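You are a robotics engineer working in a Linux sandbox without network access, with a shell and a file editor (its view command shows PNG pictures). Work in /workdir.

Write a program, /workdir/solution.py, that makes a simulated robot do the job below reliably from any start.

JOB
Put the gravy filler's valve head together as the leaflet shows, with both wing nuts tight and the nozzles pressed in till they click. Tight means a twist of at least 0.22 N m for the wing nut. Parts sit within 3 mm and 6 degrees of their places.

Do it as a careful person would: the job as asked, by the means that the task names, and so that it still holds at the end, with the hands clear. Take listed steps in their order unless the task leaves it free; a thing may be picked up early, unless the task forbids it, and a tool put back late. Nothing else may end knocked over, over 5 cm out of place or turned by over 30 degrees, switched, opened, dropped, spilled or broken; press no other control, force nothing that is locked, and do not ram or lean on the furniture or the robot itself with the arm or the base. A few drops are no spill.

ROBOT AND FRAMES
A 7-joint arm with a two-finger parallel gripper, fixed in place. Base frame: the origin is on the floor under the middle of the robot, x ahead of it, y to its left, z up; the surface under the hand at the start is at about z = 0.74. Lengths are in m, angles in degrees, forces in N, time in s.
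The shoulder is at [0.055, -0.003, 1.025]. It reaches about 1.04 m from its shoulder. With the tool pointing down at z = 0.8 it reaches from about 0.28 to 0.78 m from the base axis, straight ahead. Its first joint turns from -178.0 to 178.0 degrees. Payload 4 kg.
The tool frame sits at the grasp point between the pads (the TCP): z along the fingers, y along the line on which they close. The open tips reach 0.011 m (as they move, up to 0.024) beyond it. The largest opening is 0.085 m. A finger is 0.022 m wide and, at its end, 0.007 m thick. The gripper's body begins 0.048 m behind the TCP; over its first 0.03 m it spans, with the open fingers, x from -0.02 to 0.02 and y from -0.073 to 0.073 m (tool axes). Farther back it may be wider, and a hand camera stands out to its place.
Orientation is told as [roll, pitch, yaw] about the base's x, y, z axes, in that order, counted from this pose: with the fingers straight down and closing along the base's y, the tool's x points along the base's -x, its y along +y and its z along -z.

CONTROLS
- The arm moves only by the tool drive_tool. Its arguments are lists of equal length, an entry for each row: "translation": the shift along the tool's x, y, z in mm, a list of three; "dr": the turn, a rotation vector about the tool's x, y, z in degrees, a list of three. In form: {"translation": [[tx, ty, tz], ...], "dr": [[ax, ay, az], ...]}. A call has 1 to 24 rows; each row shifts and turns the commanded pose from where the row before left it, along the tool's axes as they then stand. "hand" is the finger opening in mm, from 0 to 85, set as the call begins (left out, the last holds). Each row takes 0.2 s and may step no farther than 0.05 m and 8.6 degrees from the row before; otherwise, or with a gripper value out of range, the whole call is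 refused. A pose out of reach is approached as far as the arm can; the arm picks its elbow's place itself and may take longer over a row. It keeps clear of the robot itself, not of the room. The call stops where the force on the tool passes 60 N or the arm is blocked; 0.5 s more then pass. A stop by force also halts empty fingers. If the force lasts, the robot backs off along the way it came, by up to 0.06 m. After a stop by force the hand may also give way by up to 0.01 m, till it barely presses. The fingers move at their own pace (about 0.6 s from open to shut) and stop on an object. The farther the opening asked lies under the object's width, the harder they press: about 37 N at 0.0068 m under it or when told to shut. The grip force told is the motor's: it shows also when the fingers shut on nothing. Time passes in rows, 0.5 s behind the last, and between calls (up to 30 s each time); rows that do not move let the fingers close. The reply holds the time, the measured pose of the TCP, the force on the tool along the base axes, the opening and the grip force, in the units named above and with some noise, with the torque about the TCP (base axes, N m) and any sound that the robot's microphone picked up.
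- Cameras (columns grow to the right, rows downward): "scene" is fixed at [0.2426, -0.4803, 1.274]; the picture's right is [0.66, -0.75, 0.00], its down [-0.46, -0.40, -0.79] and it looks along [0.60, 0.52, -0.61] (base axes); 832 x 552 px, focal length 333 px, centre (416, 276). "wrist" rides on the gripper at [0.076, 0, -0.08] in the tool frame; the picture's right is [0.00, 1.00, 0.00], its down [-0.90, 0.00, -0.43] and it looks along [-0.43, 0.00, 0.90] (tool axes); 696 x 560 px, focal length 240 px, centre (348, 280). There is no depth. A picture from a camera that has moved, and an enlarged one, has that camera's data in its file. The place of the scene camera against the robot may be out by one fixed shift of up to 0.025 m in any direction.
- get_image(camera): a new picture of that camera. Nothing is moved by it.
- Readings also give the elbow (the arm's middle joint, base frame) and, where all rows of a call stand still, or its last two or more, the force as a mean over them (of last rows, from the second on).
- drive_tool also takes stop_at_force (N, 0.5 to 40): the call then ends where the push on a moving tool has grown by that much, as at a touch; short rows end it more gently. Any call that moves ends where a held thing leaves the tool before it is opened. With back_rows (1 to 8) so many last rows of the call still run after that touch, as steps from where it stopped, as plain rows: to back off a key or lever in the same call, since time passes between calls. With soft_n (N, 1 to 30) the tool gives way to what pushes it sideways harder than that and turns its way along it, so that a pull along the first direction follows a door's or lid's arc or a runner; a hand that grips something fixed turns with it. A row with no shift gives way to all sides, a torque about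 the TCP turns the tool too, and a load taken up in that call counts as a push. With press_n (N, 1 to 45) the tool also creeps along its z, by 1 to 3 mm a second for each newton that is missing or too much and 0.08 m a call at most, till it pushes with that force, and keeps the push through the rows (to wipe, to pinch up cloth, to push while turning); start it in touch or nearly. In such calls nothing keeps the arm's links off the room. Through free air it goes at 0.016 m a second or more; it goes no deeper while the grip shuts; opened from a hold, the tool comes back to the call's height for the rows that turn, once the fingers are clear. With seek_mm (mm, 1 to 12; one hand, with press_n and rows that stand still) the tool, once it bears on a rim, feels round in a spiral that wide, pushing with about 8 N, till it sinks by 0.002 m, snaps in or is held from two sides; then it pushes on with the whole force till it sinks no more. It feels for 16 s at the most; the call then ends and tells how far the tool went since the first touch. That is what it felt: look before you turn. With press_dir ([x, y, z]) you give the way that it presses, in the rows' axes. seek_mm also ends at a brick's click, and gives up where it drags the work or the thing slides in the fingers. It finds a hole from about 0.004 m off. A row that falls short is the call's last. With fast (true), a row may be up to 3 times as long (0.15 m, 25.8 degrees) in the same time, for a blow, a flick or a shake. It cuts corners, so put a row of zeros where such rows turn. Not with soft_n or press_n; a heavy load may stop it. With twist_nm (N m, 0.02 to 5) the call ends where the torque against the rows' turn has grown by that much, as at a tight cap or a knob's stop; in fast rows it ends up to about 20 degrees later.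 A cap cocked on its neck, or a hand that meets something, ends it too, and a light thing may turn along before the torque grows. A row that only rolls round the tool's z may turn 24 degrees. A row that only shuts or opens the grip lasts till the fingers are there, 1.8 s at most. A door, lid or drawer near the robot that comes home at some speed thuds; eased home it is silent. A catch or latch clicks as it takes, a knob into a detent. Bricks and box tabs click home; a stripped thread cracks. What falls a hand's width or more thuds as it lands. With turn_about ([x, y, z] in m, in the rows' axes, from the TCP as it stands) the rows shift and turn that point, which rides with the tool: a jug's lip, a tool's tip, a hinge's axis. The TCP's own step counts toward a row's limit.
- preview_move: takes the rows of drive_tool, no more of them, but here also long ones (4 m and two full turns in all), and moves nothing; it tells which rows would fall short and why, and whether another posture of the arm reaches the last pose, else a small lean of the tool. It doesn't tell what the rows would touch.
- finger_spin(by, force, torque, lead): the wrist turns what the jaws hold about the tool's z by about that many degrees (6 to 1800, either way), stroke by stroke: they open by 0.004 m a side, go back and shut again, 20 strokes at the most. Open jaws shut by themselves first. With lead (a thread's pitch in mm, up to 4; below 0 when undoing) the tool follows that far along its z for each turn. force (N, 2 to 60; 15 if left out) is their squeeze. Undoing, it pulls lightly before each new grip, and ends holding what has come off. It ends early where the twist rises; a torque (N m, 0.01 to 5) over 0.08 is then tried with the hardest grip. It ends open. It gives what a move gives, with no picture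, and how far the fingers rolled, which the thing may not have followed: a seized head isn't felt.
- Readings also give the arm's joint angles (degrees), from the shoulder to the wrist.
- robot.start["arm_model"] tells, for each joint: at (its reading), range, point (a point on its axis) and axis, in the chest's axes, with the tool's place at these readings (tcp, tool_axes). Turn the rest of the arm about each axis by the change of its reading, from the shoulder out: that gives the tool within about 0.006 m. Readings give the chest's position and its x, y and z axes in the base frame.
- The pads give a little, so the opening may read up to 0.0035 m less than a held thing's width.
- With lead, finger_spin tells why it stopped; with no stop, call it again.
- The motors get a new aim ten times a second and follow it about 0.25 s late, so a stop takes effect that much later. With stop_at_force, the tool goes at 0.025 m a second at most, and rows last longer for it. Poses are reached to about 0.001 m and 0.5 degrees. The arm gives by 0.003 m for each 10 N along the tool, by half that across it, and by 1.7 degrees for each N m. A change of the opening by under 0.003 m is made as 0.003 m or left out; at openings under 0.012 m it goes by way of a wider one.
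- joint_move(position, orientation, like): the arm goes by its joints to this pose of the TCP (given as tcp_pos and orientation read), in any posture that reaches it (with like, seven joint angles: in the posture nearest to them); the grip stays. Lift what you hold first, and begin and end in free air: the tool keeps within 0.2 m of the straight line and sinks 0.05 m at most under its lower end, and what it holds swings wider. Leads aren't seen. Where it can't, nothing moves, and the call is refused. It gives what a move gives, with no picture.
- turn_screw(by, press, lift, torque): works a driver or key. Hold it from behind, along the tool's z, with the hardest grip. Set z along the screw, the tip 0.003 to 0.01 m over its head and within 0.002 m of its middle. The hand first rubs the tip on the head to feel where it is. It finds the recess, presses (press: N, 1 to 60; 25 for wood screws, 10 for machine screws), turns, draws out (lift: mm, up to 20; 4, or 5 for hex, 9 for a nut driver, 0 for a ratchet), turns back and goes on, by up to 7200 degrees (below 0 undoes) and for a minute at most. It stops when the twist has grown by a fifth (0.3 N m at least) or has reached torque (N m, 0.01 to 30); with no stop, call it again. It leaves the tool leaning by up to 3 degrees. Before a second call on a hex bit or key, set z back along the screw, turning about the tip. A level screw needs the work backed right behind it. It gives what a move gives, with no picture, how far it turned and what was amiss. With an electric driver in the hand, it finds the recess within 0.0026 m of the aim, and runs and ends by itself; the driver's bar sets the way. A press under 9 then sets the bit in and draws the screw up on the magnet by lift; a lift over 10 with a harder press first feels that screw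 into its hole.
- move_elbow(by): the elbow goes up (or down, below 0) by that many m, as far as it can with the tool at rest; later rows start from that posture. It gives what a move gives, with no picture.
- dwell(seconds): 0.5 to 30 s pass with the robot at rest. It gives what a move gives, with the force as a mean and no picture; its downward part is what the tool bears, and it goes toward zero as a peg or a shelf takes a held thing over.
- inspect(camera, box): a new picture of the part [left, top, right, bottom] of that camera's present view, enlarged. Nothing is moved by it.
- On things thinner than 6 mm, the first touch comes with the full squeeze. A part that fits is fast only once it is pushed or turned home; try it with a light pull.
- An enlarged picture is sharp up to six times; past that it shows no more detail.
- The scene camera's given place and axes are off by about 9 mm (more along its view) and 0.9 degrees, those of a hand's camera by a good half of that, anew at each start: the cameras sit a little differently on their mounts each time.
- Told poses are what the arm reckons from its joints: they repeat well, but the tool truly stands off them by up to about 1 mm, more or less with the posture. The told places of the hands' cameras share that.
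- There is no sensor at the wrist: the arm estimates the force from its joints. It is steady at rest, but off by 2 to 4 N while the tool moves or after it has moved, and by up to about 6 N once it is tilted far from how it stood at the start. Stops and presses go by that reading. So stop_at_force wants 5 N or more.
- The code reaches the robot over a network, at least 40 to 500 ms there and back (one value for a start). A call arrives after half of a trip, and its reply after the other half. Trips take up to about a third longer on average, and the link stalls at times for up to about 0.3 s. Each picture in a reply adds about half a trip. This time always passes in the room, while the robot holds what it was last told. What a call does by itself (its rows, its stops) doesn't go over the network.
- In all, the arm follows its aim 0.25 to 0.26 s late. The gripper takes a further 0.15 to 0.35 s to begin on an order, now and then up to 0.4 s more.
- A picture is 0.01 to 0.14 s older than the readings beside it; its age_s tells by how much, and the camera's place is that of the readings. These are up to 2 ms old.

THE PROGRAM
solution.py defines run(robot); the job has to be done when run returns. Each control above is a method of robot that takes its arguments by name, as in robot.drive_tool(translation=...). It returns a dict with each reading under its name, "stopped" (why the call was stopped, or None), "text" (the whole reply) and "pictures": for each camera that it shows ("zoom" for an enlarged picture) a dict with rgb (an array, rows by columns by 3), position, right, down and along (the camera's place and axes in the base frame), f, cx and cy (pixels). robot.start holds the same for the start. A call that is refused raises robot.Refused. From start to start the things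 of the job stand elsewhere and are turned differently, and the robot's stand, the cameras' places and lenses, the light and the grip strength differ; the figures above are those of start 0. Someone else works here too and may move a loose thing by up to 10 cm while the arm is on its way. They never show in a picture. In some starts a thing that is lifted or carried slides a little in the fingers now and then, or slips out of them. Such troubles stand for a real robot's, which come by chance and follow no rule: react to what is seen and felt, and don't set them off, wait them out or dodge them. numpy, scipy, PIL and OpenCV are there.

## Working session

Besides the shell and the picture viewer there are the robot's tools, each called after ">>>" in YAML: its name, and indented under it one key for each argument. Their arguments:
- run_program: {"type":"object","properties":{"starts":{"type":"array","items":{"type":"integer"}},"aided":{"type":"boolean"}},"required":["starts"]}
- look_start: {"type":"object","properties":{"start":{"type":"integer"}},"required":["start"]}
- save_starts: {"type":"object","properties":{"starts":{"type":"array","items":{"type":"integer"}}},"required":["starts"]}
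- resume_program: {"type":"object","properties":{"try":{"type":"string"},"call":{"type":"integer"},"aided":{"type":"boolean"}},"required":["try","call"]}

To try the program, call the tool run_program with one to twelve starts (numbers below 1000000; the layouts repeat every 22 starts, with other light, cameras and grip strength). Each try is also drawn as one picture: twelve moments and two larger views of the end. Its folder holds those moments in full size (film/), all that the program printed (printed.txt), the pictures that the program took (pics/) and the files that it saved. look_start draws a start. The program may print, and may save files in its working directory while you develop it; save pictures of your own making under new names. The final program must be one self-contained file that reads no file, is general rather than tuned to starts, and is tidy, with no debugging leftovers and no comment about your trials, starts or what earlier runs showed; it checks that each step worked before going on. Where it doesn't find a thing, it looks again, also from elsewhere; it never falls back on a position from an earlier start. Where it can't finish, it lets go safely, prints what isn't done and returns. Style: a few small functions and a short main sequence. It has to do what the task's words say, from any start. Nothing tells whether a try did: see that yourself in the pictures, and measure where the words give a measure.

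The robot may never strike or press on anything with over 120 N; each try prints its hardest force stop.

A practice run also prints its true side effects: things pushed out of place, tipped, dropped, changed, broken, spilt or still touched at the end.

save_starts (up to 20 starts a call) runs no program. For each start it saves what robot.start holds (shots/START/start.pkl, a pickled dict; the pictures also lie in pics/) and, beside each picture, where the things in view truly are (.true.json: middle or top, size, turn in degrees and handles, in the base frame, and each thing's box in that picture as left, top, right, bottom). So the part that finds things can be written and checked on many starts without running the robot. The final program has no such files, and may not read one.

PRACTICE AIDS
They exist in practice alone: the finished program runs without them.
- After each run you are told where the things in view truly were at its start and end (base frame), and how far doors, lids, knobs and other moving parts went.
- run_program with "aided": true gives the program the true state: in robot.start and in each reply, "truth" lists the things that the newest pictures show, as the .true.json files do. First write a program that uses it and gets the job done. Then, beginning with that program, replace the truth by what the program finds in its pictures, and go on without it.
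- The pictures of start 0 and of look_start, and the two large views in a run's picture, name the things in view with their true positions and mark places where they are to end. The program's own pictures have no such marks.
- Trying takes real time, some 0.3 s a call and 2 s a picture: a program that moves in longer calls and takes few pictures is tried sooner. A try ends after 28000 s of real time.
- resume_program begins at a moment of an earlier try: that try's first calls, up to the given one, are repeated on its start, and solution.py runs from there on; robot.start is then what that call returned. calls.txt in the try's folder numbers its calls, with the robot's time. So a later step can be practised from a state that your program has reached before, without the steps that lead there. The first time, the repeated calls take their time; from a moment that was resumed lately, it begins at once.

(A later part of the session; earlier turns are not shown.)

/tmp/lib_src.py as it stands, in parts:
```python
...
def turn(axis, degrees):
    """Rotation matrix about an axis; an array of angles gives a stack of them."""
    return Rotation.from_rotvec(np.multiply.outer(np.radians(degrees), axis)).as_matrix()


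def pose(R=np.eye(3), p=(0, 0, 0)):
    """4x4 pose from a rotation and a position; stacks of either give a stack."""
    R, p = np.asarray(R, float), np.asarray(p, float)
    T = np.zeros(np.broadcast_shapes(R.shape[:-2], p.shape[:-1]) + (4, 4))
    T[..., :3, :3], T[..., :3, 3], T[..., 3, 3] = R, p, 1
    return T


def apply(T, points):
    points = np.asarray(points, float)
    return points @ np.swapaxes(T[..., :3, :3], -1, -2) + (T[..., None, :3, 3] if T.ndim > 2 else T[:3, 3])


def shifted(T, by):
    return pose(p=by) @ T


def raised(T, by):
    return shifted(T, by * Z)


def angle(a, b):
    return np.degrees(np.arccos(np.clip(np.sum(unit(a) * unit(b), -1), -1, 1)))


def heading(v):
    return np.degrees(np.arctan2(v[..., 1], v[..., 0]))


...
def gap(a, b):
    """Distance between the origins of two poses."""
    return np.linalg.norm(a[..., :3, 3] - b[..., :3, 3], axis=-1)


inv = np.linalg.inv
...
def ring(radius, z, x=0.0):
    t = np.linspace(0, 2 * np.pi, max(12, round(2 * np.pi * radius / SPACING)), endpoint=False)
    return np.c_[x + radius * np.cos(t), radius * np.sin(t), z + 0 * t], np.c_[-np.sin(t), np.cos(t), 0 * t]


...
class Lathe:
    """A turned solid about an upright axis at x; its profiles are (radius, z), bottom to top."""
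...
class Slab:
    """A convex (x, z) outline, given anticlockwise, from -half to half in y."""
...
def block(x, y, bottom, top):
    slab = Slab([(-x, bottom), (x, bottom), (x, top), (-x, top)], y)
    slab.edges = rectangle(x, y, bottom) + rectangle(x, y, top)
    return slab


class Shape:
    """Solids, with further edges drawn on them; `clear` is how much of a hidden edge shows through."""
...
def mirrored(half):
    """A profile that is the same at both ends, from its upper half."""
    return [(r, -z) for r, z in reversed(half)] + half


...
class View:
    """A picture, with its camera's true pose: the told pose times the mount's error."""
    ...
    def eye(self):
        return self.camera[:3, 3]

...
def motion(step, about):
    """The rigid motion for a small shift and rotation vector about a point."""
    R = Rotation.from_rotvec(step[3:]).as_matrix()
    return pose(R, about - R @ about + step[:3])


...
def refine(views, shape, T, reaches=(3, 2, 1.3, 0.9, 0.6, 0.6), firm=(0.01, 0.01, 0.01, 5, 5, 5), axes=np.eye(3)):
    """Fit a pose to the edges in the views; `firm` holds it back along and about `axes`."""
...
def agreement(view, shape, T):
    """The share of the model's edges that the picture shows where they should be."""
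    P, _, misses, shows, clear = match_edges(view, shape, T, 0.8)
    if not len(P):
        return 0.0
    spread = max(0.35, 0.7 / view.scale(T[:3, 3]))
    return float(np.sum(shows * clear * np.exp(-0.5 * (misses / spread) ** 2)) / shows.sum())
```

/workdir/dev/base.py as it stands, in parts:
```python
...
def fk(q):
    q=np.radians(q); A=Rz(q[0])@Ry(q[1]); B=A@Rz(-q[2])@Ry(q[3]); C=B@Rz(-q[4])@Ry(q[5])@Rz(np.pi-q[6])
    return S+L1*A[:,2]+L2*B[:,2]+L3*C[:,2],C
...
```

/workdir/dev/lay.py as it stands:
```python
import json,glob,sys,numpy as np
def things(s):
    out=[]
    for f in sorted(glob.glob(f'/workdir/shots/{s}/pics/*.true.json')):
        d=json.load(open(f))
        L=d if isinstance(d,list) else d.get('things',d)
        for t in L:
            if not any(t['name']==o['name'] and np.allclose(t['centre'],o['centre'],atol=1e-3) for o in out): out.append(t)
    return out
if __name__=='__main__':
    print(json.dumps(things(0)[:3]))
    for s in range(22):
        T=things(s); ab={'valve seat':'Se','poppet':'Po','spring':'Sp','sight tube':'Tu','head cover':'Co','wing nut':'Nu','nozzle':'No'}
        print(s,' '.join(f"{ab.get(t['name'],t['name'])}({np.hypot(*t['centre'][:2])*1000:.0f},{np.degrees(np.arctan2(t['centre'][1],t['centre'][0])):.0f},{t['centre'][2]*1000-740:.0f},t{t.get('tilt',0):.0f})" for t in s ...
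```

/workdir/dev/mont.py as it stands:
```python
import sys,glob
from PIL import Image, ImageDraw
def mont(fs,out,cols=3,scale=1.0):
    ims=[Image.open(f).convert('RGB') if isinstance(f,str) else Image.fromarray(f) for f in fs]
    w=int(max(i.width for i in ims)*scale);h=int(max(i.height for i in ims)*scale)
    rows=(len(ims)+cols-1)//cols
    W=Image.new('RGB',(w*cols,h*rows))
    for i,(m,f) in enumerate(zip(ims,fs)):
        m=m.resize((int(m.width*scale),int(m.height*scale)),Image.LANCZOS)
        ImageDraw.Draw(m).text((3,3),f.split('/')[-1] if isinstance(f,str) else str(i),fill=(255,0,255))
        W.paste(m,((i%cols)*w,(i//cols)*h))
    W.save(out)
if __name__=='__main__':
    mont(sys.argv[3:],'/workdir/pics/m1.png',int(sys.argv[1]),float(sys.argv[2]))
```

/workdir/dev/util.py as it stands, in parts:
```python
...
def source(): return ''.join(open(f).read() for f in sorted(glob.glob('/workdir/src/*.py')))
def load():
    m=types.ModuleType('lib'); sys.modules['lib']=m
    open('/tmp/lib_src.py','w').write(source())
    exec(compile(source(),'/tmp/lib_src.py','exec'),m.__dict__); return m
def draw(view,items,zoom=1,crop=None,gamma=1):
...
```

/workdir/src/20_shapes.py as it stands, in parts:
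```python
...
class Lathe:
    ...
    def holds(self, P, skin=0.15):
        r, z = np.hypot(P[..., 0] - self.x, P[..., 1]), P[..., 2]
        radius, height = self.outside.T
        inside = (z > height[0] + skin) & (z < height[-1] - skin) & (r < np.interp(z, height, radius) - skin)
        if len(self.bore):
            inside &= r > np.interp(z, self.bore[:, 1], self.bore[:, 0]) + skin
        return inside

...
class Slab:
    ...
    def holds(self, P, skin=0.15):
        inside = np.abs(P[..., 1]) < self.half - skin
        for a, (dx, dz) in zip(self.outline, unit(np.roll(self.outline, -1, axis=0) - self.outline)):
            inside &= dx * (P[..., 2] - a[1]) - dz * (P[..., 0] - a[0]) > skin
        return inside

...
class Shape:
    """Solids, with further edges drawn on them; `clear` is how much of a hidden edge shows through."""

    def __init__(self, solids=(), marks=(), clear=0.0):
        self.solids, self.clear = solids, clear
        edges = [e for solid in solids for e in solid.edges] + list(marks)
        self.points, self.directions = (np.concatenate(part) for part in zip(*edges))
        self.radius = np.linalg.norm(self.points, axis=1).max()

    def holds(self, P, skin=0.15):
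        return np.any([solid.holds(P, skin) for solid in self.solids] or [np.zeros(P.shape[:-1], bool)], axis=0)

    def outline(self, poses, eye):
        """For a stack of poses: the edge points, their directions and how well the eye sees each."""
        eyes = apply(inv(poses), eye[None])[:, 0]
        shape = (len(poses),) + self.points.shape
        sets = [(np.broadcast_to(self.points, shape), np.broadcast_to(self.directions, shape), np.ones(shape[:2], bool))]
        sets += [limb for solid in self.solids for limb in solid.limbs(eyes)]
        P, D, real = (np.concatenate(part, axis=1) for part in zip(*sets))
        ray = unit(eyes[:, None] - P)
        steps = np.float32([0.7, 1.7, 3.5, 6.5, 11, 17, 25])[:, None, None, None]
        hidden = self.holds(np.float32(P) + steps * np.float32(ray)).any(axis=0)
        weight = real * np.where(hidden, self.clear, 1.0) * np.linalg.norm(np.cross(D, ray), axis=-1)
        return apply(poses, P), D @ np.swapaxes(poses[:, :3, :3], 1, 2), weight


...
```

```bash
cd /workdir; cat > src/50_arm.py <<'EOF'


# ---------------------------------------------------------------- the arm

SHOULDER = np.array([60.0, 0.0, 1025.0])
UPPER_ARM, FOREARM, WRIST = 420.8, 314.3, 309.5
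DOWN = np.diag([-1.0, 1.0, -1.0])
# The joints' working ranges: inside their limits, and away from the straight elbow and wrist.
JOINT_RANGE = np.array([(-165, 165), (-20, 110), (-1, 1), (14, 138), (-130, 130), (14, 110), (-140, 140)], float)


def posture(T):
    """Joint angles for tool poses, with the elbow straight up."""
    R = T[..., :3, :3]
    wrist = T[..., :3, 3] - WRIST * R[..., 2] - SHOULDER
    far = np.linalg.norm(wrist, axis=-1)
    bend, lift = (np.degrees(np.arccos(np.clip(c, -1, 1))) for c in (
        (far ** 2 - UPPER_ARM ** 2 - FOREARM ** 2) / (2 * UPPER_ARM * FOREARM),
        (far ** 2 + UPPER_ARM ** 2 - FOREARM ** 2) / (2 * UPPER_ARM * far)))
    swing, lean = heading(wrist), angle(wrist, Z) - lift
    M = np.swapaxes(turn(Z, swing) @ turn(Y, lean + bend), -1, -2) @ R
    return np.stack([swing, lean, 0 * far, bend, -heading(M[..., 2]), angle(M[..., 2], Z),
                     -heading(M[..., 2, :])], -1)


def tool_pose(q):
    """The tool poses for joint angles with the elbow straight up."""
    upper = turn(Z, q[..., 0]) @ turn(Y, q[..., 1])
    fore = upper @ turn(Y, q[..., 3])
    R = fore @ turn(Z, -q[..., 4]) @ turn(Y, q[..., 5]) @ turn(Z, 180 - q[..., 6])
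    return pose(R, SHOULDER + UPPER_ARM * upper[..., 2] + FOREARM * fore[..., 2] + WRIST * R[..., 2])


def slack(T):
    """Degrees left to the nearest end of a joint's working range."""
    q = posture(T)
    return np.delete(np.minimum(q - JOINT_RANGE[:, 0], JOINT_RANGE[:, 1] - q), 2, axis=-1).min(-1)


def between(A, B, stride=45.0, swing=8.0):
    """Poses on the straight way from A to B, in steps of at most `stride` mm and `swing` degrees."""
    rotation = Rotation.from_matrix(A[:3, :3].T @ B[:3, :3]).as_rotvec()
    n = int(np.ceil(max(gap(A, B) / stride, np.degrees(np.linalg.norm(rotation)) / swing, 1)))
    s = np.arange(1, n + 1)[:, None] / n
    return list(pose(A[:3, :3] @ Rotation.from_rotvec(s * rotation).as_matrix(), (1 - s) * A[:3, 3] + s * B[:3, 3]))


class Arm:
    """The robot's arm and gripper, in millimetres and 4x4 poses."""

    def __init__(self, robot):
        self.robot = robot
        self.note(robot.start)

    def note(self, reply):
        R = Rotation.from_euler("xyz", reply["orientation"], degrees=True).as_matrix() @ DOWN
        self.T = pose(R, 1000 * np.array(reply["tcp_pos"]))
        self.width, self.joints = 1000 * reply["width"], np.array(reply["joint angles"])
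        self.reply = reply
        return reply["stopped"]

    def rows(self, steps, **options):
        """Drive by these steps, each relative to the one before; gives the reason for a stop, if any."""
        for first in range(0, len(steps), 24):
            S = np.array(steps[first:first + 24])
            turns = Rotation.from_matrix(S[:, :3, :3]).as_rotvec(degrees=True)
            if self.note(self.robot.drive_tool(translation=S[:, :3, 3].tolist(), dr=turns.tolist(), **options)):
                break
        return self.reply["stopped"]

    def through(self, *poses, stride=45.0, **options):
        way = [self.T]
        for T in poses:
            way += between(way[-1], T, stride)
        return self.rows([inv(A) @ B for A, B in zip(way, way[1:])], **options)

    def settle(self, T):
        """Take up what is left of the way to T."""
        for _ in range(3):
            if gap(self.T, T) < 0.25 and angle(self.T[:3, :3].T, T[:3, :3].T).max() < 0.25:
                break
            self.through(T)

    def grip(self, width):
        self.rows([np.eye(4)], hand=float(np.clip(width, 0, 85)))

    def jump(self, T):
        """Go by the joints to the usual posture for this pose."""
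        angles = Rotation.from_matrix(T[:3, :3] @ DOWN).as_euler("xyz", degrees=True)
        self.note(self.robot.joint_move(position=(T[:3, 3] / 1000).tolist(), orientation=angles.tolist(),
                                        like=posture(T).tolist()))
EOF
cat > dev/t_ik.py <<'EOF'
import sys; sys.path.insert(0,'/workdir/dev')
from util import *
m=load(); globals().update({k:v for k,v in m.__dict__.items() if not k.startswith('__')})
import base
rng=np.random.default_rng(0)
q=rng.uniform(JOINT_RANGE[:,0],JOINT_RANGE[:,1],(5,7)); q[:,2]=0
T=tool_pose(q); print(q); print(posture(T))
print(base.fk(q[0]),T[0])
# reach map
for z in (760,850,940):
  print('z',z)
  for r in (350,400,500,600,700,750,800,850,900,950,990):
    ok=[t for t in range(-70,71,5) if slack(pose(turn(Z,180)@turn(Y,t)@DOWN,(r,0,z)))>0]
    ok2=[t for t in range(-70,71,5) if slack(pose(turn(Z,270)@turn(Y,t)@DOWN,(r,0,z)))>0]
    print(r,'outward',(ok[0],ok[-1]) if ok else None,'side',(ok2[0],ok2[-1]) if ok2 else None)
EOF
python3 dev/t_ik.py
```

```text
[[  45.2    15.07    0.     16.05   81.45  101.62   29.86]
 [  75.73   50.67    0.    115.17 -129.29   96.31 -130.6 ]
 [  75.79    2.84    0.     81.14  -52.07   54.58 -132.07]
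 [-123.99   67.18    0.     90.31  -30.24  109.73  134.63]
 [  61.23   64.56    0.     62.23  -94.87   83.26    7.1 ]]
[[  45.2    15.07    0.     16.05   81.45  101.62  -29.86]
 [  75.73   50.67    0.    115.17 -129.29   96.31  130.6 ]
 [  75.79    2.84    0.     81.14  -52.07   54.58  132.07]
 [-123.99   67.18    0.     90.31  -30.24  109.73 -134.63]
 [  61.23   64.56    0.     62.23  -94.87   83.26   -7.1 ]]
(array([ 0.47, -0.01,  1.62]), array([[ 0.69, -0.17,  0.7 ],
       [ 0.56, -0.49, -0.67],
       [ 0.46,  0.85, -0.25]])) [[   0.69   -0.17    0.7   468.76]
 [   0.56   -0.49   -0.67  -13.84]
 [   0.46    0.85   -0.25 1623.71]
 [   0.      0.      0.      1.  ]]
z 760
350 outward (-70, -5) side (-70, 10)
400 outward (-65, 0) side (-70, 15)
500 outward (-50, 5) side (-70, 25)
600 outward (-35, 15) side (-70, 45)
700 outward (-15, 20) side (-70, 70)
750 outward (-5, 25) side (-45, 45)
800 outward (5, 30) side None
850 outward (15, 35) side None
900 outward (25, 35) side None
950 outward (35, 40) side None
990 outward (45, 45) side None
z 850
350 outward (-70, 5) side (-70, 20)
400 outward (-60, 10) side (-70, 25)
500 outward (-45, 15) side (-70, 35)
600 outward (-30, 20) side (-70, 60)
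700 outward (-10, 25) side (-70, 70)
750 outward (-5, 30) side (-45, 45)
800 outward (5, 35) side None
850 outward (15, 35) side None
900 outward (25, 40) side None
950 outward (35, 45) side None
990 outward (45, 50) side None
z 940
350 outward (-60, 15) side (-70, 30)
400 outward (-50, 25) side (-70, 35)
500 outward (-35, 25) side (-70, 50)
600 outward (-20, 30) side (-70, 70)
700 outward (-10, 35) side (-70, 70)
750 outward (0, 35) side (-25, 25)
800 outward (10, 40) side None
850 outward (20, 45) side None
900 outward (30, 45) side None
950 outward (40, 50) side None
990 outward (45, 55) side None
```

```bash
cd /workdir; sed -i 's/                     -heading(M\[..., 2, :\])\], -1)/                     heading(M[..., 2, :])], -1)/' src/50_arm.py; python3 dev/t_ik.py | head -10; cat dev/ba1.py; python3 - <<'EOF'
import sys; sys.path.insert(0,'dev')
from lay import things
for t in things(0): print(t['name'],t['centre'],t['yaw'],t['tilt'])
EOF
```

```text
[[  45.2    15.07    0.     16.05   81.45  101.62   29.86]
 [  75.73   50.67    0.    115.17 -129.29   96.31 -130.6 ]
 [  75.79    2.84    0.     81.14  -52.07   54.58 -132.07]
 [-123.99   67.18    0.     90.31  -30.24  109.73  134.63]
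 [  61.23   64.56    0.     62.23  -94.87   83.26    7.1 ]]
[[  45.2    15.07    0.     16.05   81.45  101.62   29.86]
 [  75.73   50.67    0.    115.17 -129.29   96.31 -130.6 ]
 [  75.79    2.84    0.     81.14  -52.07   54.58 -132.07]
 [-123.99   67.18    0.     90.31  -30.24  109.73  134.63]
 [  61.23   64.56    0.     62.23  -94.87   83.26    7.1 ]]
import sys; sys.path.insert(0,'/workdir/dev')
from util import *
from scipy.optimize import least_squares
from scipy.spatial.transform import Rotation as Rot
m=load()
def dotpx(v,P,r=7):
    # centre of the dark dot near P
    g=cv2.GaussianBlur(v.log.mean(2),(0,0),0.8); c=v.project(P); s=v.scale(P)
    k=int(s*12); x0,y0=int(c[0])-k,int(c[1])-k
    if x0<0 or y0<0: return None
    b=cv2.GaussianBlur(g,(0,0),s*3)-cv2.GaussianBlur(g,(0,0),s*7)
    w=b[y0:y0+2*k,x0:x0+2*k]; j,i=np.unravel_index(w.argmin(),w.shape); c=np.array([x0+i,y0+j],float)
    for it in range(2):
        t=np.linspace(0,2*np.pi,48,endpoint=False); rr=np.arange(3.5,10,.1)*s
        pr=cv2.remap(g,np.float32(c[0]+np.outer(np.cos(t),rr)),np.float32(c[1]+np.outer(np.sin(t),rr)),cv2.INTER_LINEAR)
        d=np.diff(np.exp(pr),axis=1); kk=rr[d.argmax(1)]+.05*s
        pts=np.float32(np.c_[c[0]+kk*np.cos(t),c[1]+kk*np.sin(t)])
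        e=cv2.fitEllipse(pts); c=np.array(e[0])
    a=np.radians(e[2]); q=(pts-c)@np.array([[np.cos(a),-np.sin(a)],[np.sin(a),np.cos(a)]])/(np.array(e[1])/2)
    if np.std(np.hypot(*q.T))>0.03: return None
    return c,pts
for d,P0 in (('008_start0',[[552,-53.5,770],[552,0,770],[552,53.6,770]]),('008_start21',[[550,-7,770],[550,50,770],[550,104,770]])):
    L=pickle.load(open(f'runs/{d}/log.pkl','rb')); P0=np.array(P0,float)
    V=[m.View(l[2]) for l in L if l[0]=='body']
    obs=[(v,k,o) for v in V for k in range(3) for o in [dotpx(v,P0[k])] if o]
    for mode in ((0,0),(1,0),(1,1)):
        def cam(v,x): return v.told@m.motion(np.r_[x[:3],np.radians(x[3:6])],np.zeros(3))
        def f(x):
            out=[]
            for v,k,(c,pts) in obs:
                C=cam(v,x); q=(x[8:].reshape(3,3)[k]-C[:3,3])@C[:3,:3]; n=q[:2]/q[2]
                out.append((v.centre+v.f*(1+x[6]*mode[0]/100)*n*(1+mode[1]*x[7]/100*(n@n))-c)*q[2]/v.f)
            return np.concatenate(out+[x[6:8]*1e-3])
        s=least_squares(f,np.r_[np.zeros(8),P0.ravel()],loss='soft_l1',f_scale=0.3)
        P=s.x[8:].reshape(3,3)
        print(d,len(obs),'cam',s.x[:8],'rms',s.fun.std().round(3),P[1],np.linalg.norm(np.diff(P,axis=0),axis=1))
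valve seat [0.616, 0.265, 0.769] 89.0 0
valve seat [0.486, 0.42, 0.751] -177.0 0
valve seat [0.744, 0.173, 0.758] 67.0 46
poppet [0.743, 0.445, 0.759] -62.0 0
poppet [0.461, 0.184, 0.759] -74.0 0
poppet [0.441, 0.084, 0.759] -107.0 0
spring [0.771, 0.318, 0.753] 102.0 0
spring [0.491, 0.286, 0.753] -49.0 0
spring [0.761, 0.029, 0.753] 95.0 0
sight tube [0.466, -0.301, 0.783] 147.0 0
sight tube [0.54, -0.429, 0.765] 62.0 0
sight tube [0.595, -0.334, 0.783] -101.0 0
head cover [0.701, 0.013, 0.758] 89.0 0
wing nut [0.766, -0.294, 0.749] 98.0 90
wing nut [0.618, -0.175, 0.752] -5.0 0
nozzle [0.676, -0.174, 0.752] 84.0 90
```

```bash
cd /workdir; cat > src/25_parts.py <<'EOF'


# ---------------------------------------------------------------- the valve head

POCKETS, STUDS = (-56.0, 0.0, 56.0), (-106.0, 106.0)   # along the body
WING = [(9, -9.7), (18.7, -4.5), (21, 7.5), (20.3, 10.7), (17.3, 12.3), (14, 12), (11.8, 10), (8.3, 2)]

BODY = Shape([block(122, 32, 4, 40), *(Lathe([(4, 40), (4, 112.4), (3, 113.4)], x=x) for x in STUDS)],
             [ring(r, z, x) for x in POCKETS for r, z in ((16.8, 40), (15.35, 38.8), (7.26, 30.2))])
SEAT = Shape([Lathe(mirrored([(15, 10.2), (14.4, 11)]), mirrored([(5.3, 9.7), (6.5, 11)]))])
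POPPET = Shape([Lathe(mirrored([(12, 4.1), (11, 5), (5, 5), (5, 17), (3, 19)]))])
SPRING = Shape([Lathe(mirrored([(8.6, 12.4)]), mirrored([(6.4, 12.4)]))])
TUBE = Shape([Lathe(mirrored([(20, 24.5)]), mirrored([(15.7, 23.3), (16.9, 24.5)]))], clear=0.4)
COVER = Shape([block(122, 24, -6, 6)], [ring(8.5, 6, x) for x in POCKETS] + [ring(5.1, 6, x) for x in STUDS])
NUT = Shape([Lathe([(9.5, -12.5), (9, 1.5)], [(5.4, -12.5), (4.2, -11.3), (4.2, 0.7), (5, 1.5)]),
             Slab(WING, 2.4), Slab([(-x, z) for x, z in reversed(WING)], 2.4)])
NOZZLE = Shape([Lathe([(6.6, -22), (8, -20.5), (8, -12), (12.5, -12), (12.5, 2), (11.4, 3), (5.75, 22)],
                      [(4, -22), (4, 22)])])
EOF
cat > dev/t_body.py <<'EOF'
import sys; sys.path.insert(0,'/workdir/dev')
from util import *
m=load(); globals().update({k:v for k,v in m.__dict__.items() if not k.startswith('__')})
x0=np.array([-6.35,0.93,-13.29,-0.3,0.06,-0.27])
L=pickle.load(open(f'/workdir/runs/008_start0/log.pkl','rb'))
E=motion(np.r_[x0[:3],np.radians(x0[3:6])],np.zeros(3))
V=[View(l[2],E) for l in L if l[0]=='body']
T=refine(V,BODY,pose(turn(Z,90),(550,0,740)),(4,3,2,1.3,0.9,0.6,0.6))
print(T,heading(T[:3,0]),[round(agreement(v,BODY,T),2) for v in V])
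mont([draw(v,[(BODY,T)],1.3) for v in (V[0],V[9],V[14],V[15])],'pics/m1.png',2,1)
L=pickle.load(open('runs/006_start0/log.pkl','rb'))
print({(t['name'],tuple(t['centre']),t['yaw']) for l in L for t in (l[3] or []) if t['name']=='nozzle'})
EOF
python3 dev/t_body.py
```

```text
[[  0.    -1.     0.   549.9 ]
 [  1.     0.    -0.     0.2 ]
 [  0.     0.     1.   739.53]
 [  0.     0.     0.     1.  ]] 89.97410282625845 [0.73, 0.75, 0.69, 0.66, 0.74, 0.81, 0.61, 0.61, 0.8, 0.68, 0.8, 0.78, 0.72, 0.74, 0.78, 0.79, 0.82]
{('nozzle', (0.676, -0.174, 0.752), 84.0)}
```

View /workdir/pics/m1.png

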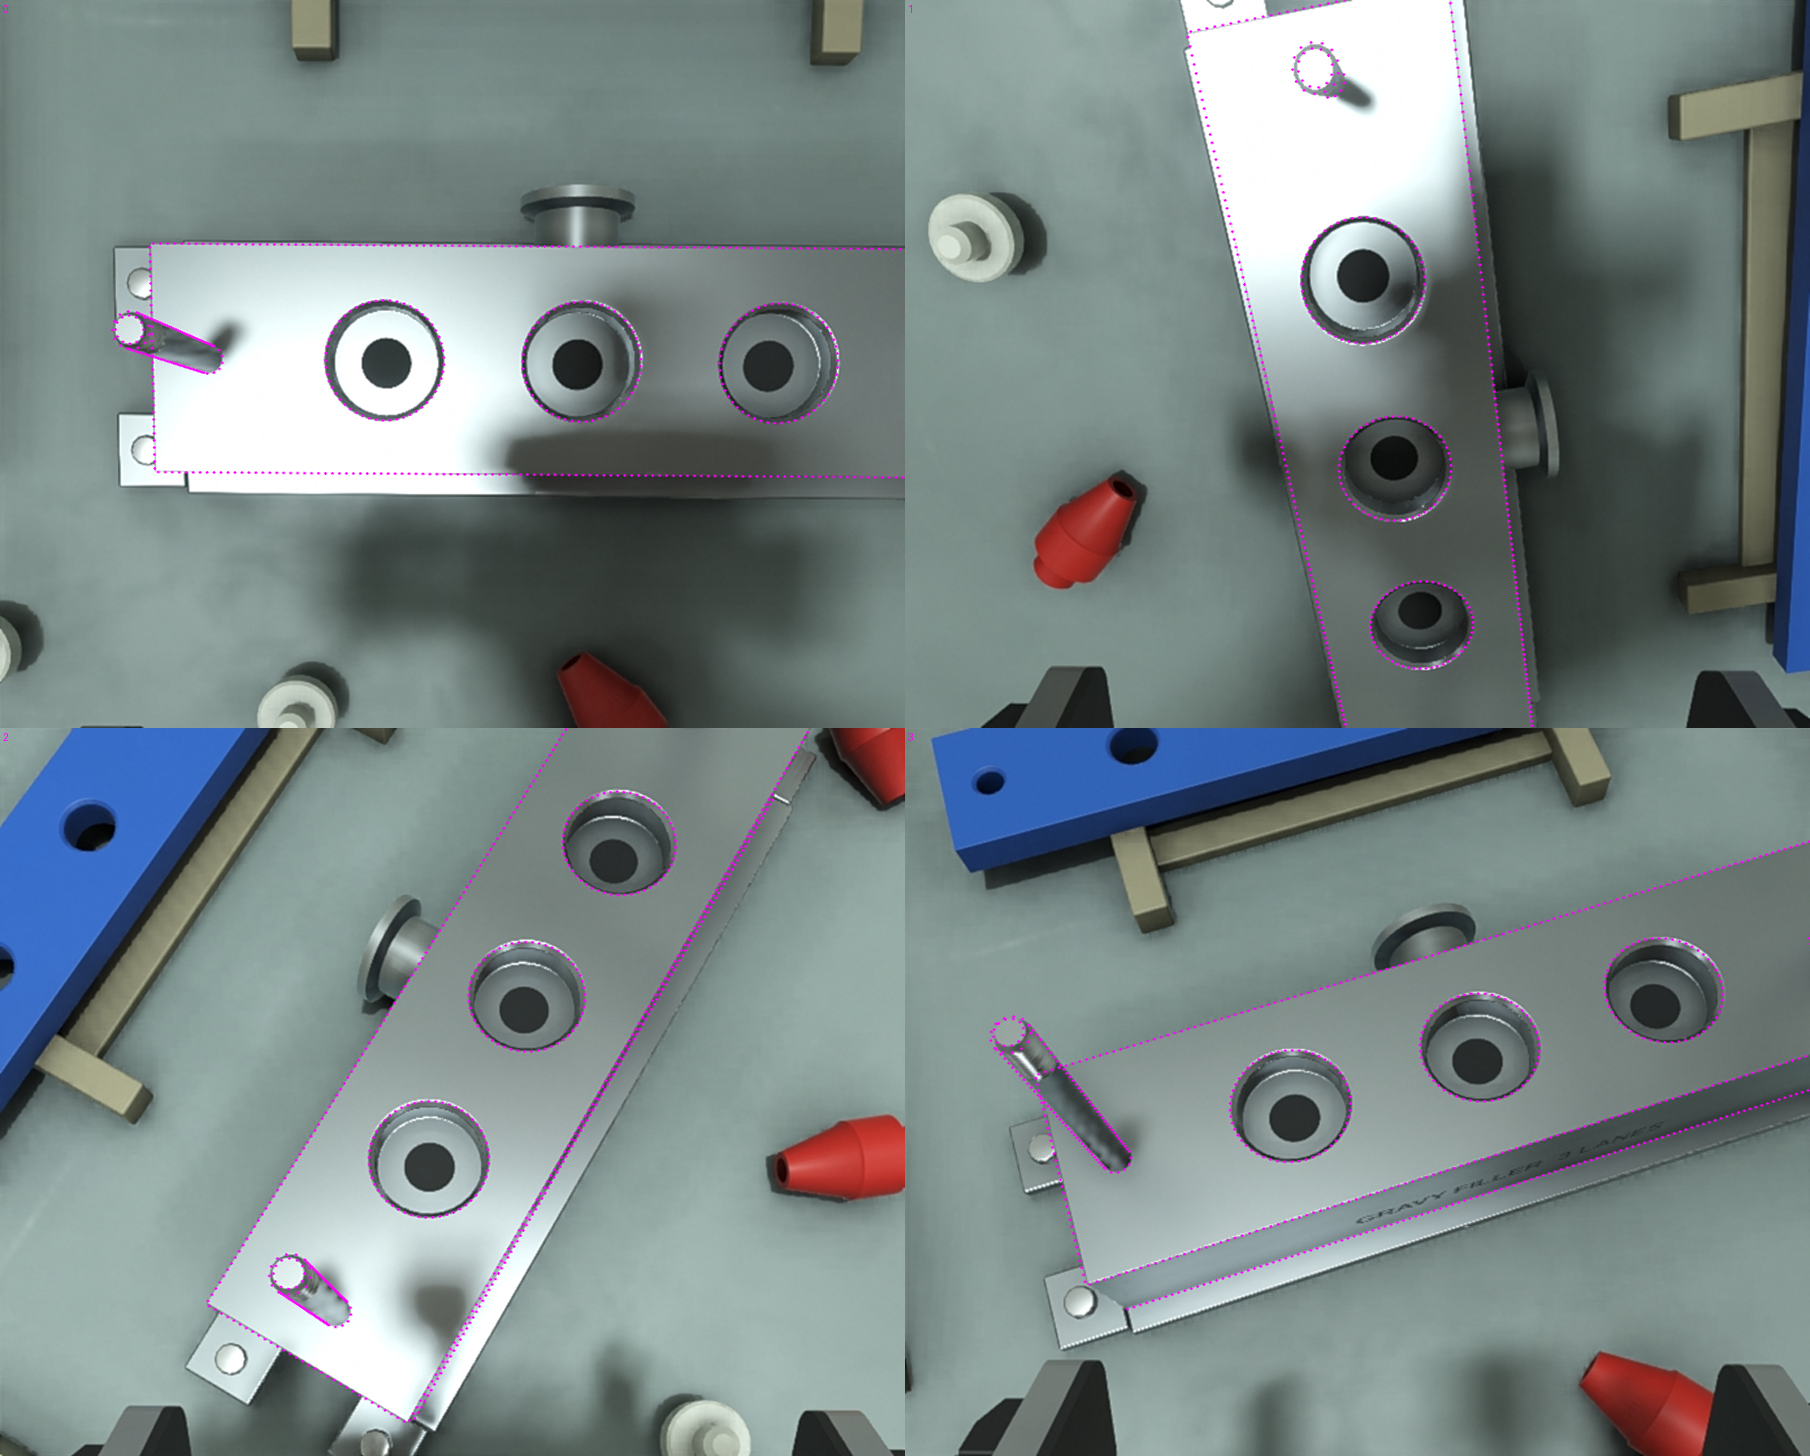

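```bash
cd /workdir; python3 - <<'EOF'
s=open('src/20_shapes.py').read()
s=s.replace('''    """Solids, with further edges drawn on them; `clear` is how much of a hidden edge shows through."""

    def __init__(self, solids=(), marks=(), clear=0.0):
        self.solids, self.clear = solids, clear
        edges = [e for solid in solids for e in solid.edges] + list(marks)''','''    """Solids less hollows, with further edges marked; `clear` is how much of a hidden edge shows through."""

    def __init__(self, solids=(), hollows=(), marks=(), clear=0.0):
        self.solids, self.hollows, self.clear = solids, hollows, clear
        edges = [e for solid in (*solids, *hollows) for e in solid.edges] + list(marks)''')
s=s.replace('''        return np.any([solid.holds(P, skin) for solid in self.solids] or [np.zeros(P.shape[:-1], bool)], axis=0)
''','''        inside = np.zeros(P.shape[:-1], bool)
        for solid in self.solids:
            inside |= solid.holds(P, skin)
        for hollow in self.hollows:
            inside &= ~hollow.holds(P, -skin)
        return inside
''')
open('src/20_shapes.py','w').write(s)
s=open('src/25_parts.py').read()
s=s.replace('''             [ring(r, z, x) for x in POCKETS for r, z in ((16.8, 40), (15.35, 38.8), (7.26, 30.2))])''','''             [Lathe([(15.35, 30), (15.35, 38.8), (16.8, 40)], x=x) for x in POCKETS],
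             [ring(7.26, 30.2, x) for x in POCKETS])''')
s=s.replace('''[ring(8.5, 6, x) for x in POCKETS] + [ring(5.1, 6, x) for x in STUDS])''','''
              [Lathe(mirrored([(r, 5), (r + 1, 6)]), x=x) for r, xs in ((8, POCKETS), (4.6, STUDS)) for x in xs])''').replace('6)], \n','6)],\n')
open('src/25_parts.py','w').write(s)
EOF
python3 dev/t_body.py
cat > dev/rec.py <<'EOF'
import time,pickle,sys
import numpy as np
class Rec:
    "robot proxy: logs every call to trace.txt"
    def __init__(s,r): s._r=r; s.start=r.start; s.Refused=r.Refused; s.f=open('trace.txt','w'); s.n=0; s.t0=time.time()
    def __getattr__(s,k):
        fn=getattr(s._r,k)
        def call(**kw):
            s.n+=1; r=fn(**kw)
            a={x:(len(y) if x=='translation' else np.round(y,2).tolist() if not isinstance(y,str) else y) for x,y in kw.items() if x!='dr'}
            if 'tcp_pos' in r:
                extra=[l for l in r['text'].split('\n') if l.split(':')[0] not in ('time_s','tcp_pos','orientation','contact_force','wrist_torque','width','gripper_force','joint angles','elbow','chest position','chest axes','mean force',"joints allow a turn about the tool's z of",'') and len(l)<300]
                s.f.write(f"{s.n} w{time.time()-s.t0:.0f} t{r['time_s']:.0f} {k} {a} p{np.round(1000*np.array(r['tcp_pos']),1).tolist()} o{r['orientation']} F{r['contact_force']} M{r['wrist_torque']} w{r['width']*1000:.1f} g{r['gripper_force']} q{np.round(r['joint angles']).astype(int).tolist()} {' | '.join(extra)}\n")
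            else: s.f.write(f"{s.n} w{time.time()-s.t0:.0f} {k} {a} {r.get('text','')[:200] if k=='preview_move' else ''}\n")
            s.f.flush(); return r
        return call
EOF
cat > solution.py <<'EOF'
import sys; sys.path.insert(0,'/workdir/dev')
from util import source
from rec import Rec
exec(source())
JOINT_RANGE[6]=(-165,165)
def tool(p,yaw,tilt=0): return pose(turn(Z,yaw+180)@turn(Y,tilt)@DOWN,p)
def travel(a,T,z=925):
    A=raised(a.T,max(0,z-a.T[2,3])); B=raised(T,max(0,z-T[2,3]))
    qa,qb=posture(A),posture(B); W=tool_pose(np.linspace(qa,qb,8)[1:])
    a.through(A,*W,T); a.settle(T)
def tipz(w): return np.interp(w,[0,20,40,60,85],[24,23.8,22.3,18.7,11])
def pick(a,p,w,tip_h,yaw,tilt=0):
    T=tool(p,yaw,tilt); T=shifted(T,(np.array([p[0],p[1],740+tip_h])-T[:3,2]*tipz(w))-T[:3,3])
    a.grip(w+14); travel(a,raised(T,40)); a.through(T); a.settle(T); a.grip(w-9); print('w',w,a.width)
    G=inv(a.T); a.through(raised(a.T,40)); return G
def snap(a):
    a.robot.inspect(camera='wrist',box=[228,230,468,423])
def put(a,T,w,drop=25,extra=2,force=6):
    travel(a,raised(T,drop)); snap(a)
    st=a.through(raised(T,-extra),stride=1.5,stop_at_force=force); print('  put',st,(a.T[:3,3]-T[:3,3]).round(1),a.reply['contact_force'])
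    snap(a); a.grip(w+10); a.through(raised(a.T,60))
def run(robot):
    a=Arm(Rec(robot)); a.jump(tool((500,0,1000),0))
    B=pose(turn(Z,90),(550,0,740))
    def at(x,h): return apply(B,(x,0,h))
    def job(p,w,tip_h,x,h,yaw=None,drop=25):
        p=np.array(p,float); yaw=heading(p) if yaw is None else yaw
        G=pick(a,p,w,tip_h,yaw)@pose(turn(Z,yaw),p)
        put(a,pose(turn(Z,90),at(x,h))@inv(G),w,drop)
    job((616,265,769),30,30,56,41); job((486,420,751),30,12,-56,41)
    job((461,184,759),24,15,56,57); job((441,84,759),24,15,-56,57)
    job((491,286,753),17.2,10,56,75)
    job((466,-301,782.5),40,45,56,64.5,drop=55); job((595,-334,782.5),40,45,-56,64.5,drop=55)
    p=np.array((701,13,758.)); G=pick(a,p,48,13,89)@pose(turn(Z,89),p)
    put(a,pose(turn(Z,90),at(0,95))@inv(G),48,35)
    p=np.array((618,-175,752.5)); G=pick(a,p,42,12,85)@pose(turn(Z,85),p)
    T=pose(turn(Z,90),at(-106,113.4+12.5))@inv(G); travel(a,raised(T,15)); snap(a)
    print(a.through(raised(T,-8),stride=1,stop_at_force=5),(a.T[:3,3]-T[:3,3]).round(1)); snap(a)
EOF
```

```text
[[  0.    -1.     0.   549.91]
 [  1.     0.     0.     0.12]
 [ -0.     0.     1.   739.66]
 [  0.     0.     0.     1.  ]] 89.96950841913699 [0.74, 0.76, 0.72, 0.67, 0.73, 0.83, 0.64, 0.65, 0.82, 0.71, 0.79, 0.77, 0.72, 0.74, 0.78, 0.78, 0.81]
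{('nozzle', (0.676, -0.174, 0.752), 84.0)}
```

>>> run_program:
  starts: [0]
  aided: true

```text
start 0: the program ran to its end; ended at 290 s after 181 calls; force stops 0; side effects: filler nut is still touched; picture: runs/009_start0/film.png
truly, at the start (base frame, m): valve seat middle [0.616, 0.265, 0.769], turned 89.0 degrees; valve seat middle [0.486, 0.42, 0.751], turned -177.0 degrees; valve seat middle [0.744, 0.173, 0.758], turned 67.0 degrees; poppet middle [0.743, 0.445, 0.759], turned -62.0 degrees; poppet middle [0.461, 0.184, 0.759], turned -74.0 degrees; poppet middle [0.441, 0.084, 0.759], turned -107.0 degrees; spring middle [0.771, 0.318, 0.753], turned 102.0 degrees; spring middle [0.491, 0.286, 0.753], turned -49.0 degrees; spring middle [0.761, 0.029, 0.753], turned 95.0 degrees; sight tube middle [0.466, -0.301, 0.783], turned 147.0 degrees; sight tube middle [0.54, -0.429, 0.765], turned 62.0 degrees; sight tube middle [0.595, -0.334, 0.783], turned -101.0 degrees; head cover middle [0.701, 0.013, 0.758], turned 89.0 degrees; wing nut middle [0.766, -0.294, 0.749], turned 98.0 degrees; wing nut middle [0.618, -0.175, 0.752], turned -5.0 degrees; nozzle middle [0.676, -0.174, 0.752], turned 84.0 degrees
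truly, at the end (base frame, m): valve seat middle [0.55, 0.056, 0.781], turned 157.0 degrees; valve seat middle [0.55, -0.056, 0.781], turned -128.0 degrees; poppet middle [0.743, 0.445, 0.759], turned -62.0 degrees; poppet middle [0.551, -0.056, 0.797], turned -29.0 degrees; spring middle [0.761, 0.029, 0.753], turned 95.0 degrees; sight tube middle [0.55, 0.056, 0.805], turned -89.0 degrees; sight tube middle [0.54, -0.429, 0.765], turned 62.0 degrees; sight tube middle [0.551, -0.055, 0.805], turned 18.0 degrees; head cover middle [0.551, 0.0, 0.835], turned 90.0 degrees; wing nut middle [0.766, -0.294, 0.749], turned 98.0 degrees; wing nut middle [0.55, -0.106, 0.861], turned 0.0 degrees; nozzle middle [0.678, -0.175, 0.752], turned 85.0 degrees; nozzle middle [0.44, -0.016, 0.752], turned 39.0 degrees; nozzle middle [0.499, -0.153, 0.753], turned -139.0 degrees; cover rest middle [0.675, 0.0, 0.746], turned -90.0 degrees; drying board middle [0.563, -0.299, 0.749], turned -91.0 degrees
w 30 29.9
  put None [ 0.  -0.7 -0.1] [3.0, 1.6, 4.3]
w 30 29.5
  put None [ 0.3 -0.4  0. ] [0.3, 0.3, 3.8]
w 24 24.1
  put None [ 0.8 -0.2  0.3] [0.9, 1.4, 3.7]
w 24 24.1
  put stopped in row 18: the force on the tool changed by as much as was asked; the commanded pose now lies on the row's line, as far along as the tool got [ 1.  -0.3  0.1] [1.0, 0.2, 1.6]
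w 17.2 17.6
  put None [ 0.3 -0.  -0.2] [-0.3, 0.4, 6.3]
w 40 40.0
  put None [ 0.5 -0.  -0.1] [0.8, 0.7, 5.0]
w 40 40.0
  put None [1.  0.6 0.1] [-0.1, 0.6, 6.6]
w 48 47.9
  put None [0.8 0.  0.3] [0.4, -0.7, 5.2]
w 42 42.5
stopped in row 23: the force on the tool changed by as much as was asked; the commanded pose now lies on the row's line, as far along as the tool got [ 0.3 -0.2 -4.8]
```

```bash
cd /workdir; sed -n '1,22p;165,190p' runs/009_start0/trace.txt | cut -c1-330; ls runs/009_start0/pics | head -30
```

```text
1 w4 t8 joint_move {'position': [0.5, 0.0, 1.0], 'orientation': [0.0, 0.0, 180.0], 'like': [0.0, 20.26, 0.0, 90.29, -0.0, 69.46, -0.0]} p[500.0, 0.1, 1000.0] o[0.1, 0.0, 180.0] F[1.4, 1.4, 1.4] M[-0.21, 0.23, 0.09] w85.3 g0.0 q[-1, 20, -2, 90, 1, 70, -1] 
2 w6 t10 drive_tool {'translation': 1, 'hand': 44.0} p[500.0, 0.1, 1000.0] o[0.1, 0.0, 180.0] F[1.5, 1.5, 1.4] M[-0.23, 0.22, 0.08] w44.3 g0.0 q[-1, 20, -2, 90, 1, 70, -1] 
3 w8 t13 drive_tool {'translation': 13} p[616.4, 265.2, 834.3] o[0.0, 0.1, -156.8] F[1.1, -0.2, 0.9] M[0.06, 0.17, 0.15] w44.3 g0.1 q[22, 53, -7, 63, 6, 64, -6] 
4 w9 t14 drive_tool {'translation': 1} p[615.8, 264.9, 832.4] o[-0.1, 0.0, -156.8] F[0.9, 0.4, 0.9] M[-0.02, 0.18, 0.15] w44.3 g0.1 q[22, 53, -7, 64, 6, 64, -6] 
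5 w10 t15 drive_tool {'translation': 1} p[615.9, 264.9, 832.4] o[-0.1, 0.0, -156.8] F[0.9, 0.5, 0.9] M[-0.02, 0.18, 0.13] w44.3 g0.1 q[22, 53, -7, 64, 6, 64, -6] 
6 w10 t16 drive_tool {'translation': 1} p[615.8, 264.8, 833.7] o[-0.1, 0.0, -156.8] F[1.1, -0.1, 1.0] M[0.07, 0.24, 0.15] w44.3 g0.0 q[22, 53, -7, 64, 6, 64, -6] 
7 w11 t17 drive_tool {'translation': 1} p[617.6, 265.5, 794.7] o[0.3, 0.1, -156.5] F[0.9, 1.6, 2.6] M[-0.09, 0.13, 0.02] w44.3 g0.1 q[23, 56, -6, 65, 6, 60, -6] 
8 w12 t18 drive_tool {'translation': 1} p[614.8, 265.5, 791.6] o[-0.1, -0.2, -156.5] F[0.7, 0.0, 2.1] M[0.21, 0.12, 0.17] w44.3 g0.1 q[22, 56, -7, 65, 6, 59, -6] 
9 w12 t19 drive_tool {'translation': 1} p[615.4, 264.2, 792.4] o[-0.1, -0.2, -157.0] F[1.7, 0.3, 1.4] M[0.12, 0.32, 0.09] w44.3 g0.0 q[22, 56, -6, 65, 6, 60, -6] 
10 w13 t20 drive_tool {'translation': 1} p[616.8, 265.8, 793.7] o[0.1, 0.2, -156.6] F[0.8, -0.3, 1.7] M[0.19, 0.17, 0.05] w44.3 g0.0 q[22, 56, -6, 66, 6, 59, -6] 
11 w15 t22 drive_tool {'translation': 1, 'hand': 21.0} p[616.6, 265.5, 793.2] o[0.1, 0.2, -156.7] F[0.7, -0.7, 1.8] M[0.22, 0.16, 0.04] w29.9 g35.9 q[22, 56, -6, 66, 6, 59, -6] 
12 w16 t24 drive_tool {'translation': 1} p[615.6, 264.4, 832.0] o[0.1, 0.2, -156.7] F[1.7, -0.1, 0.9] M[0.03, 0.24, 0.05] w29.9 g36.7 q[22, 53, -7, 64, 6, 64, -6] 
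13 w21 t29 drive_tool {'translation': 20} p[551.1, 56.6, 831.9] o[0.1, 0.2, -90.1] F[1.2, 1.2, -0.1] M[-0.18, 0.22, 0.03] w29.9 g35.9 q[-7, 41, -22, 93, 18, 49, 68] 
14 w22 t30 drive_tool {'translation': 1} p[550.0, 57.3, 830.5] o[0.2, 0.2, -89.6] F[1.6, 0.2, -0.2] M[-0.06, 0.34, 0.11] w29.9 g36.6 q[-7, 41, -22, 94, 19, 49, 68] 
15 w23 t31 drive_tool {'translation': 1} p[549.5, 56.0, 830.1] o[0.1, 0.2, -90.1] F[2.0, 1.3, 0.0] M[-0.2, 0.43, 0.11] w29.9 g36.7 q[-7, 41, -22, 94, 19, 49, 68] 
16 w24 t32 drive_tool {'translation': 1} p[550.0, 57.8, 830.4] o[0.2, 0.1, -90.1] F[1.9, 1.6, 0.2] M[-0.26, 0.38, 0.07] w29.9 g36.0 q[-7, 41, -22, 94, 19, 49, 68] 
17 w25 inspect {'camera': 'wrist', 'box': [228, 230, 468, 423]} 
18 w28 t37 drive_tool {'translation': 19, 'stop_at_force': 6} p[549.8, 56.0, 805.1] o[0.0, 0.4, -89.7] F[3.0, 1.6, 4.3] M[-0.14, 0.37, 0.14] w29.9 g35.9 q[-7, 43, -21, 95, 20, 46, 68] 
19 w30 inspect {'camera': 'wrist', 'box': [228, 230, 468, 423]} 
20 w31 t38 drive_tool {'translation': 1, 'hand': 40.0} p[549.7, 55.8, 803.7] o[0.0, 0.4, -89.7] F[2.0, 0.5, 1.5] M[-0.06, 0.33, 0.12] w40.0 g0.0 q[-7, 43, -21, 95, 20, 45, 68] 
21 w31 t40 drive_tool {'translation': 2} p[550.2, 55.2, 863.9] o[0.1, 0.4, -89.7] F[1.0, 1.3, 0.6] M[-0.21, 0.16, -0.08] w39.6 g0.1 q[-8, 38, -23, 92, 17, 54, 70] 
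22 w32 t41 drive_tool {'translation': 1, 'hand': 44.0} p[550.1, 55.6, 863.0] o[0.1, 0.4, -89.7] F[1.2, 1.4, 1.0] M[-0.22, 0.18, -0.05] w43.9 g0.0 q[-8, 38, -23, 92, 17, 54, 70] 
165 w290 t268 drive_tool {'translation': 11} p[618.1, -175.0, 814.4] o[-0.2, 0.0, -95.1] F[0.9, 0.5, 0.4] M[-0.04, 0.14, 0.06] w57.6 g0.1 q[-26, 52, -18, 73, 16, 58, 91] 
166 w291 t270 drive_tool {'translation': 1} p[617.4, -174.9, 813.2] o[-0.1, 0.1, -95.1] F[-0.2, 0.7, 1.1] M[-0.04, 0.04, 0.01] w57.6 g0.0 q[-26, 52, -18, 73, 16, 58, 91] 
167 w292 t271 drive_tool {'translation': 1} p[617.6, -174.8, 814.3] o[0.2, -0.2, -94.8] F[0.3, 0.9, 1.7] M[-0.1, 0.11, -0.02] w57.6 g0.2 q[-26, 51, -18, 73, 16, 58, 92] 
168 w293 t272 drive_tool {'translation': 1} p[617.7, -174.7, 813.3] o[0.1, -0.2, -94.8] F[0.5, 0.5, 0.9] M[-0.05, 0.13, 0.0] w57.6 g0.1 q[-26, 51, -18, 73, 16, 58, 92] 
169 w294 t272 drive_tool {'translation': 1} p[618.4, -175.2, 773.5] o[-0.2, 0.2, -95.3] F[2.0, 0.9, -0.1] M[-0.08, 0.46, 0.11] w57.6 g0.0 q[-26, 55, -17, 74, 17, 54, 91] 
170 w295 t273 drive_tool {'translation': 1} p[618.4, -174.8, 774.5] o[-0.2, 0.2, -94.8] F[1.7, 0.6, 0.0] M[-0.11, 0.39, 0.03] w57.6 g0.1 q[-26, 55, -17, 74, 17, 54, 91] 
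171 w297 t275 drive_tool {'translation': 1} p[617.5, -175.5, 773.5] o[0.1, -0.2, -94.8] F[1.7, 1.3, 1.5] M[-0.1, 0.38, 0.04] w57.6 g0.0 q[-26, 55, -17, 75, 17, 53, 91] 
172 w298 t276 drive_tool {'translation': 1} p[617.5, -174.0, 773.6] o[0.1, -0.2, -95.3] F[1.5, 1.4, 0.6] M[-0.05, 0.26, 0.1] w57.6 g0.1 q[-26, 55, -17, 75, 17, 53, 90] 
173 w299 t277 drive_tool {'translation': 1, 'hand': 33.0} p[617.6, -174.0, 773.8] o[0.2, -0.2, -95.3] F[1.5, 1.3, 0.9] M[-0.04, 0.25, 0.09] w42.5 g30.3 q[-26, 54, -17, 75, 17, 53, 90] 
174 w300 t278 drive_tool {'translation': 1} p[617.3, -173.9, 813.5] o[0.1, -0.1, -95.3] F[-0.2, 1.8, 0.9] M[-0.11, 0.01, 0.17] w42.5 g30.8 q[-26, 51, -18, 73, 16, 58, 91] 
175 w305 t281 drive_tool {'translation': 11} p[550.5, -106.6, 903.0] o[0.3, 0.1, -90.3] F[1.1, 0.6, 1.6] M[-0.03, 0.18, -0.01] w42.5 g30.7 q[-26, 36, -22, 87, 14, 60, 90] 
176 w306 t282 drive_tool {'translation': 1} p[550.1, -105.0, 902.7] o[0.0, -0.2, -90.3] F[1.1, 0.8, 2.5] M[-0.03, 0.19, -0.01] w42.5 g31.2 q[-25, 36, -22, 87, 14, 60, 90] 
177 w307 t283 drive_tool {'translation': 1} p[549.4, -104.9, 902.9] o[0.7, -0.3, -90.3] F[0.5, -0.2, 0.8] M[0.07, 0.13, -0.01] w42.5 g30.3 q[-25, 35, -22, 88, 14, 59, 90] 
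178 w309 t284 drive_tool {'translation': 1} p[549.2, -104.4, 901.2] o[-0.2, -0.2, -90.3] F[1.1, -0.3, 0.4] M[0.08, 0.17, 0.03] w42.5 g31.2 q[-25, 36, -21, 87, 15, 60, 90] 
179 w310 inspect {'camera': 'wrist', 'box': [228, 230, 468, 423]} 
180 w317 t290 drive_tool {'translation': 23, 'stop_at_force': 5} p[549.8, -105.2, 882.4] o[0.1, -0.2, -90.3] F[0.4, 1.6, 2.2] M[-0.13, 0.01, 0.17] w42.5 g31.3 q[-25, 37, -21, 89, 15, 57, 89] stopped in row 23: the force on the tool changed by as much as was asked; the commanded pose now lies on the row's line, as far along as th
181 w319 inspect {'camera': 'wrist', 'box': [228, 230, 468, 423]} 
000_scene.json
000_scene.png
000_wrist.json
000_wrist.png
021_zoom.json
021_zoom.png
024_zoom.json
024_zoom.png
045_zoom.json
045_zoom.png
048_zoom.json
048_zoom.png
068_zoom.json
068_zoom.png
071_zoom.json
071_zoom.png
092_zoom.json
092_zoom.png
095_zoom.json
095_zoom.png
116_zoom.json
116_zoom.png
118_zoom.json
118_zoom.png
139_zoom.json
139_zoom.png
143_zoom.json
143_zoom.png
163_zoom.json
163_zoom.png
```

```bash
cd /workdir; python3 dev/mont.py 5 0.55 $(ls runs/009_start0/pics/*zoom*.png | head -20)
```

```text
(no output)
```

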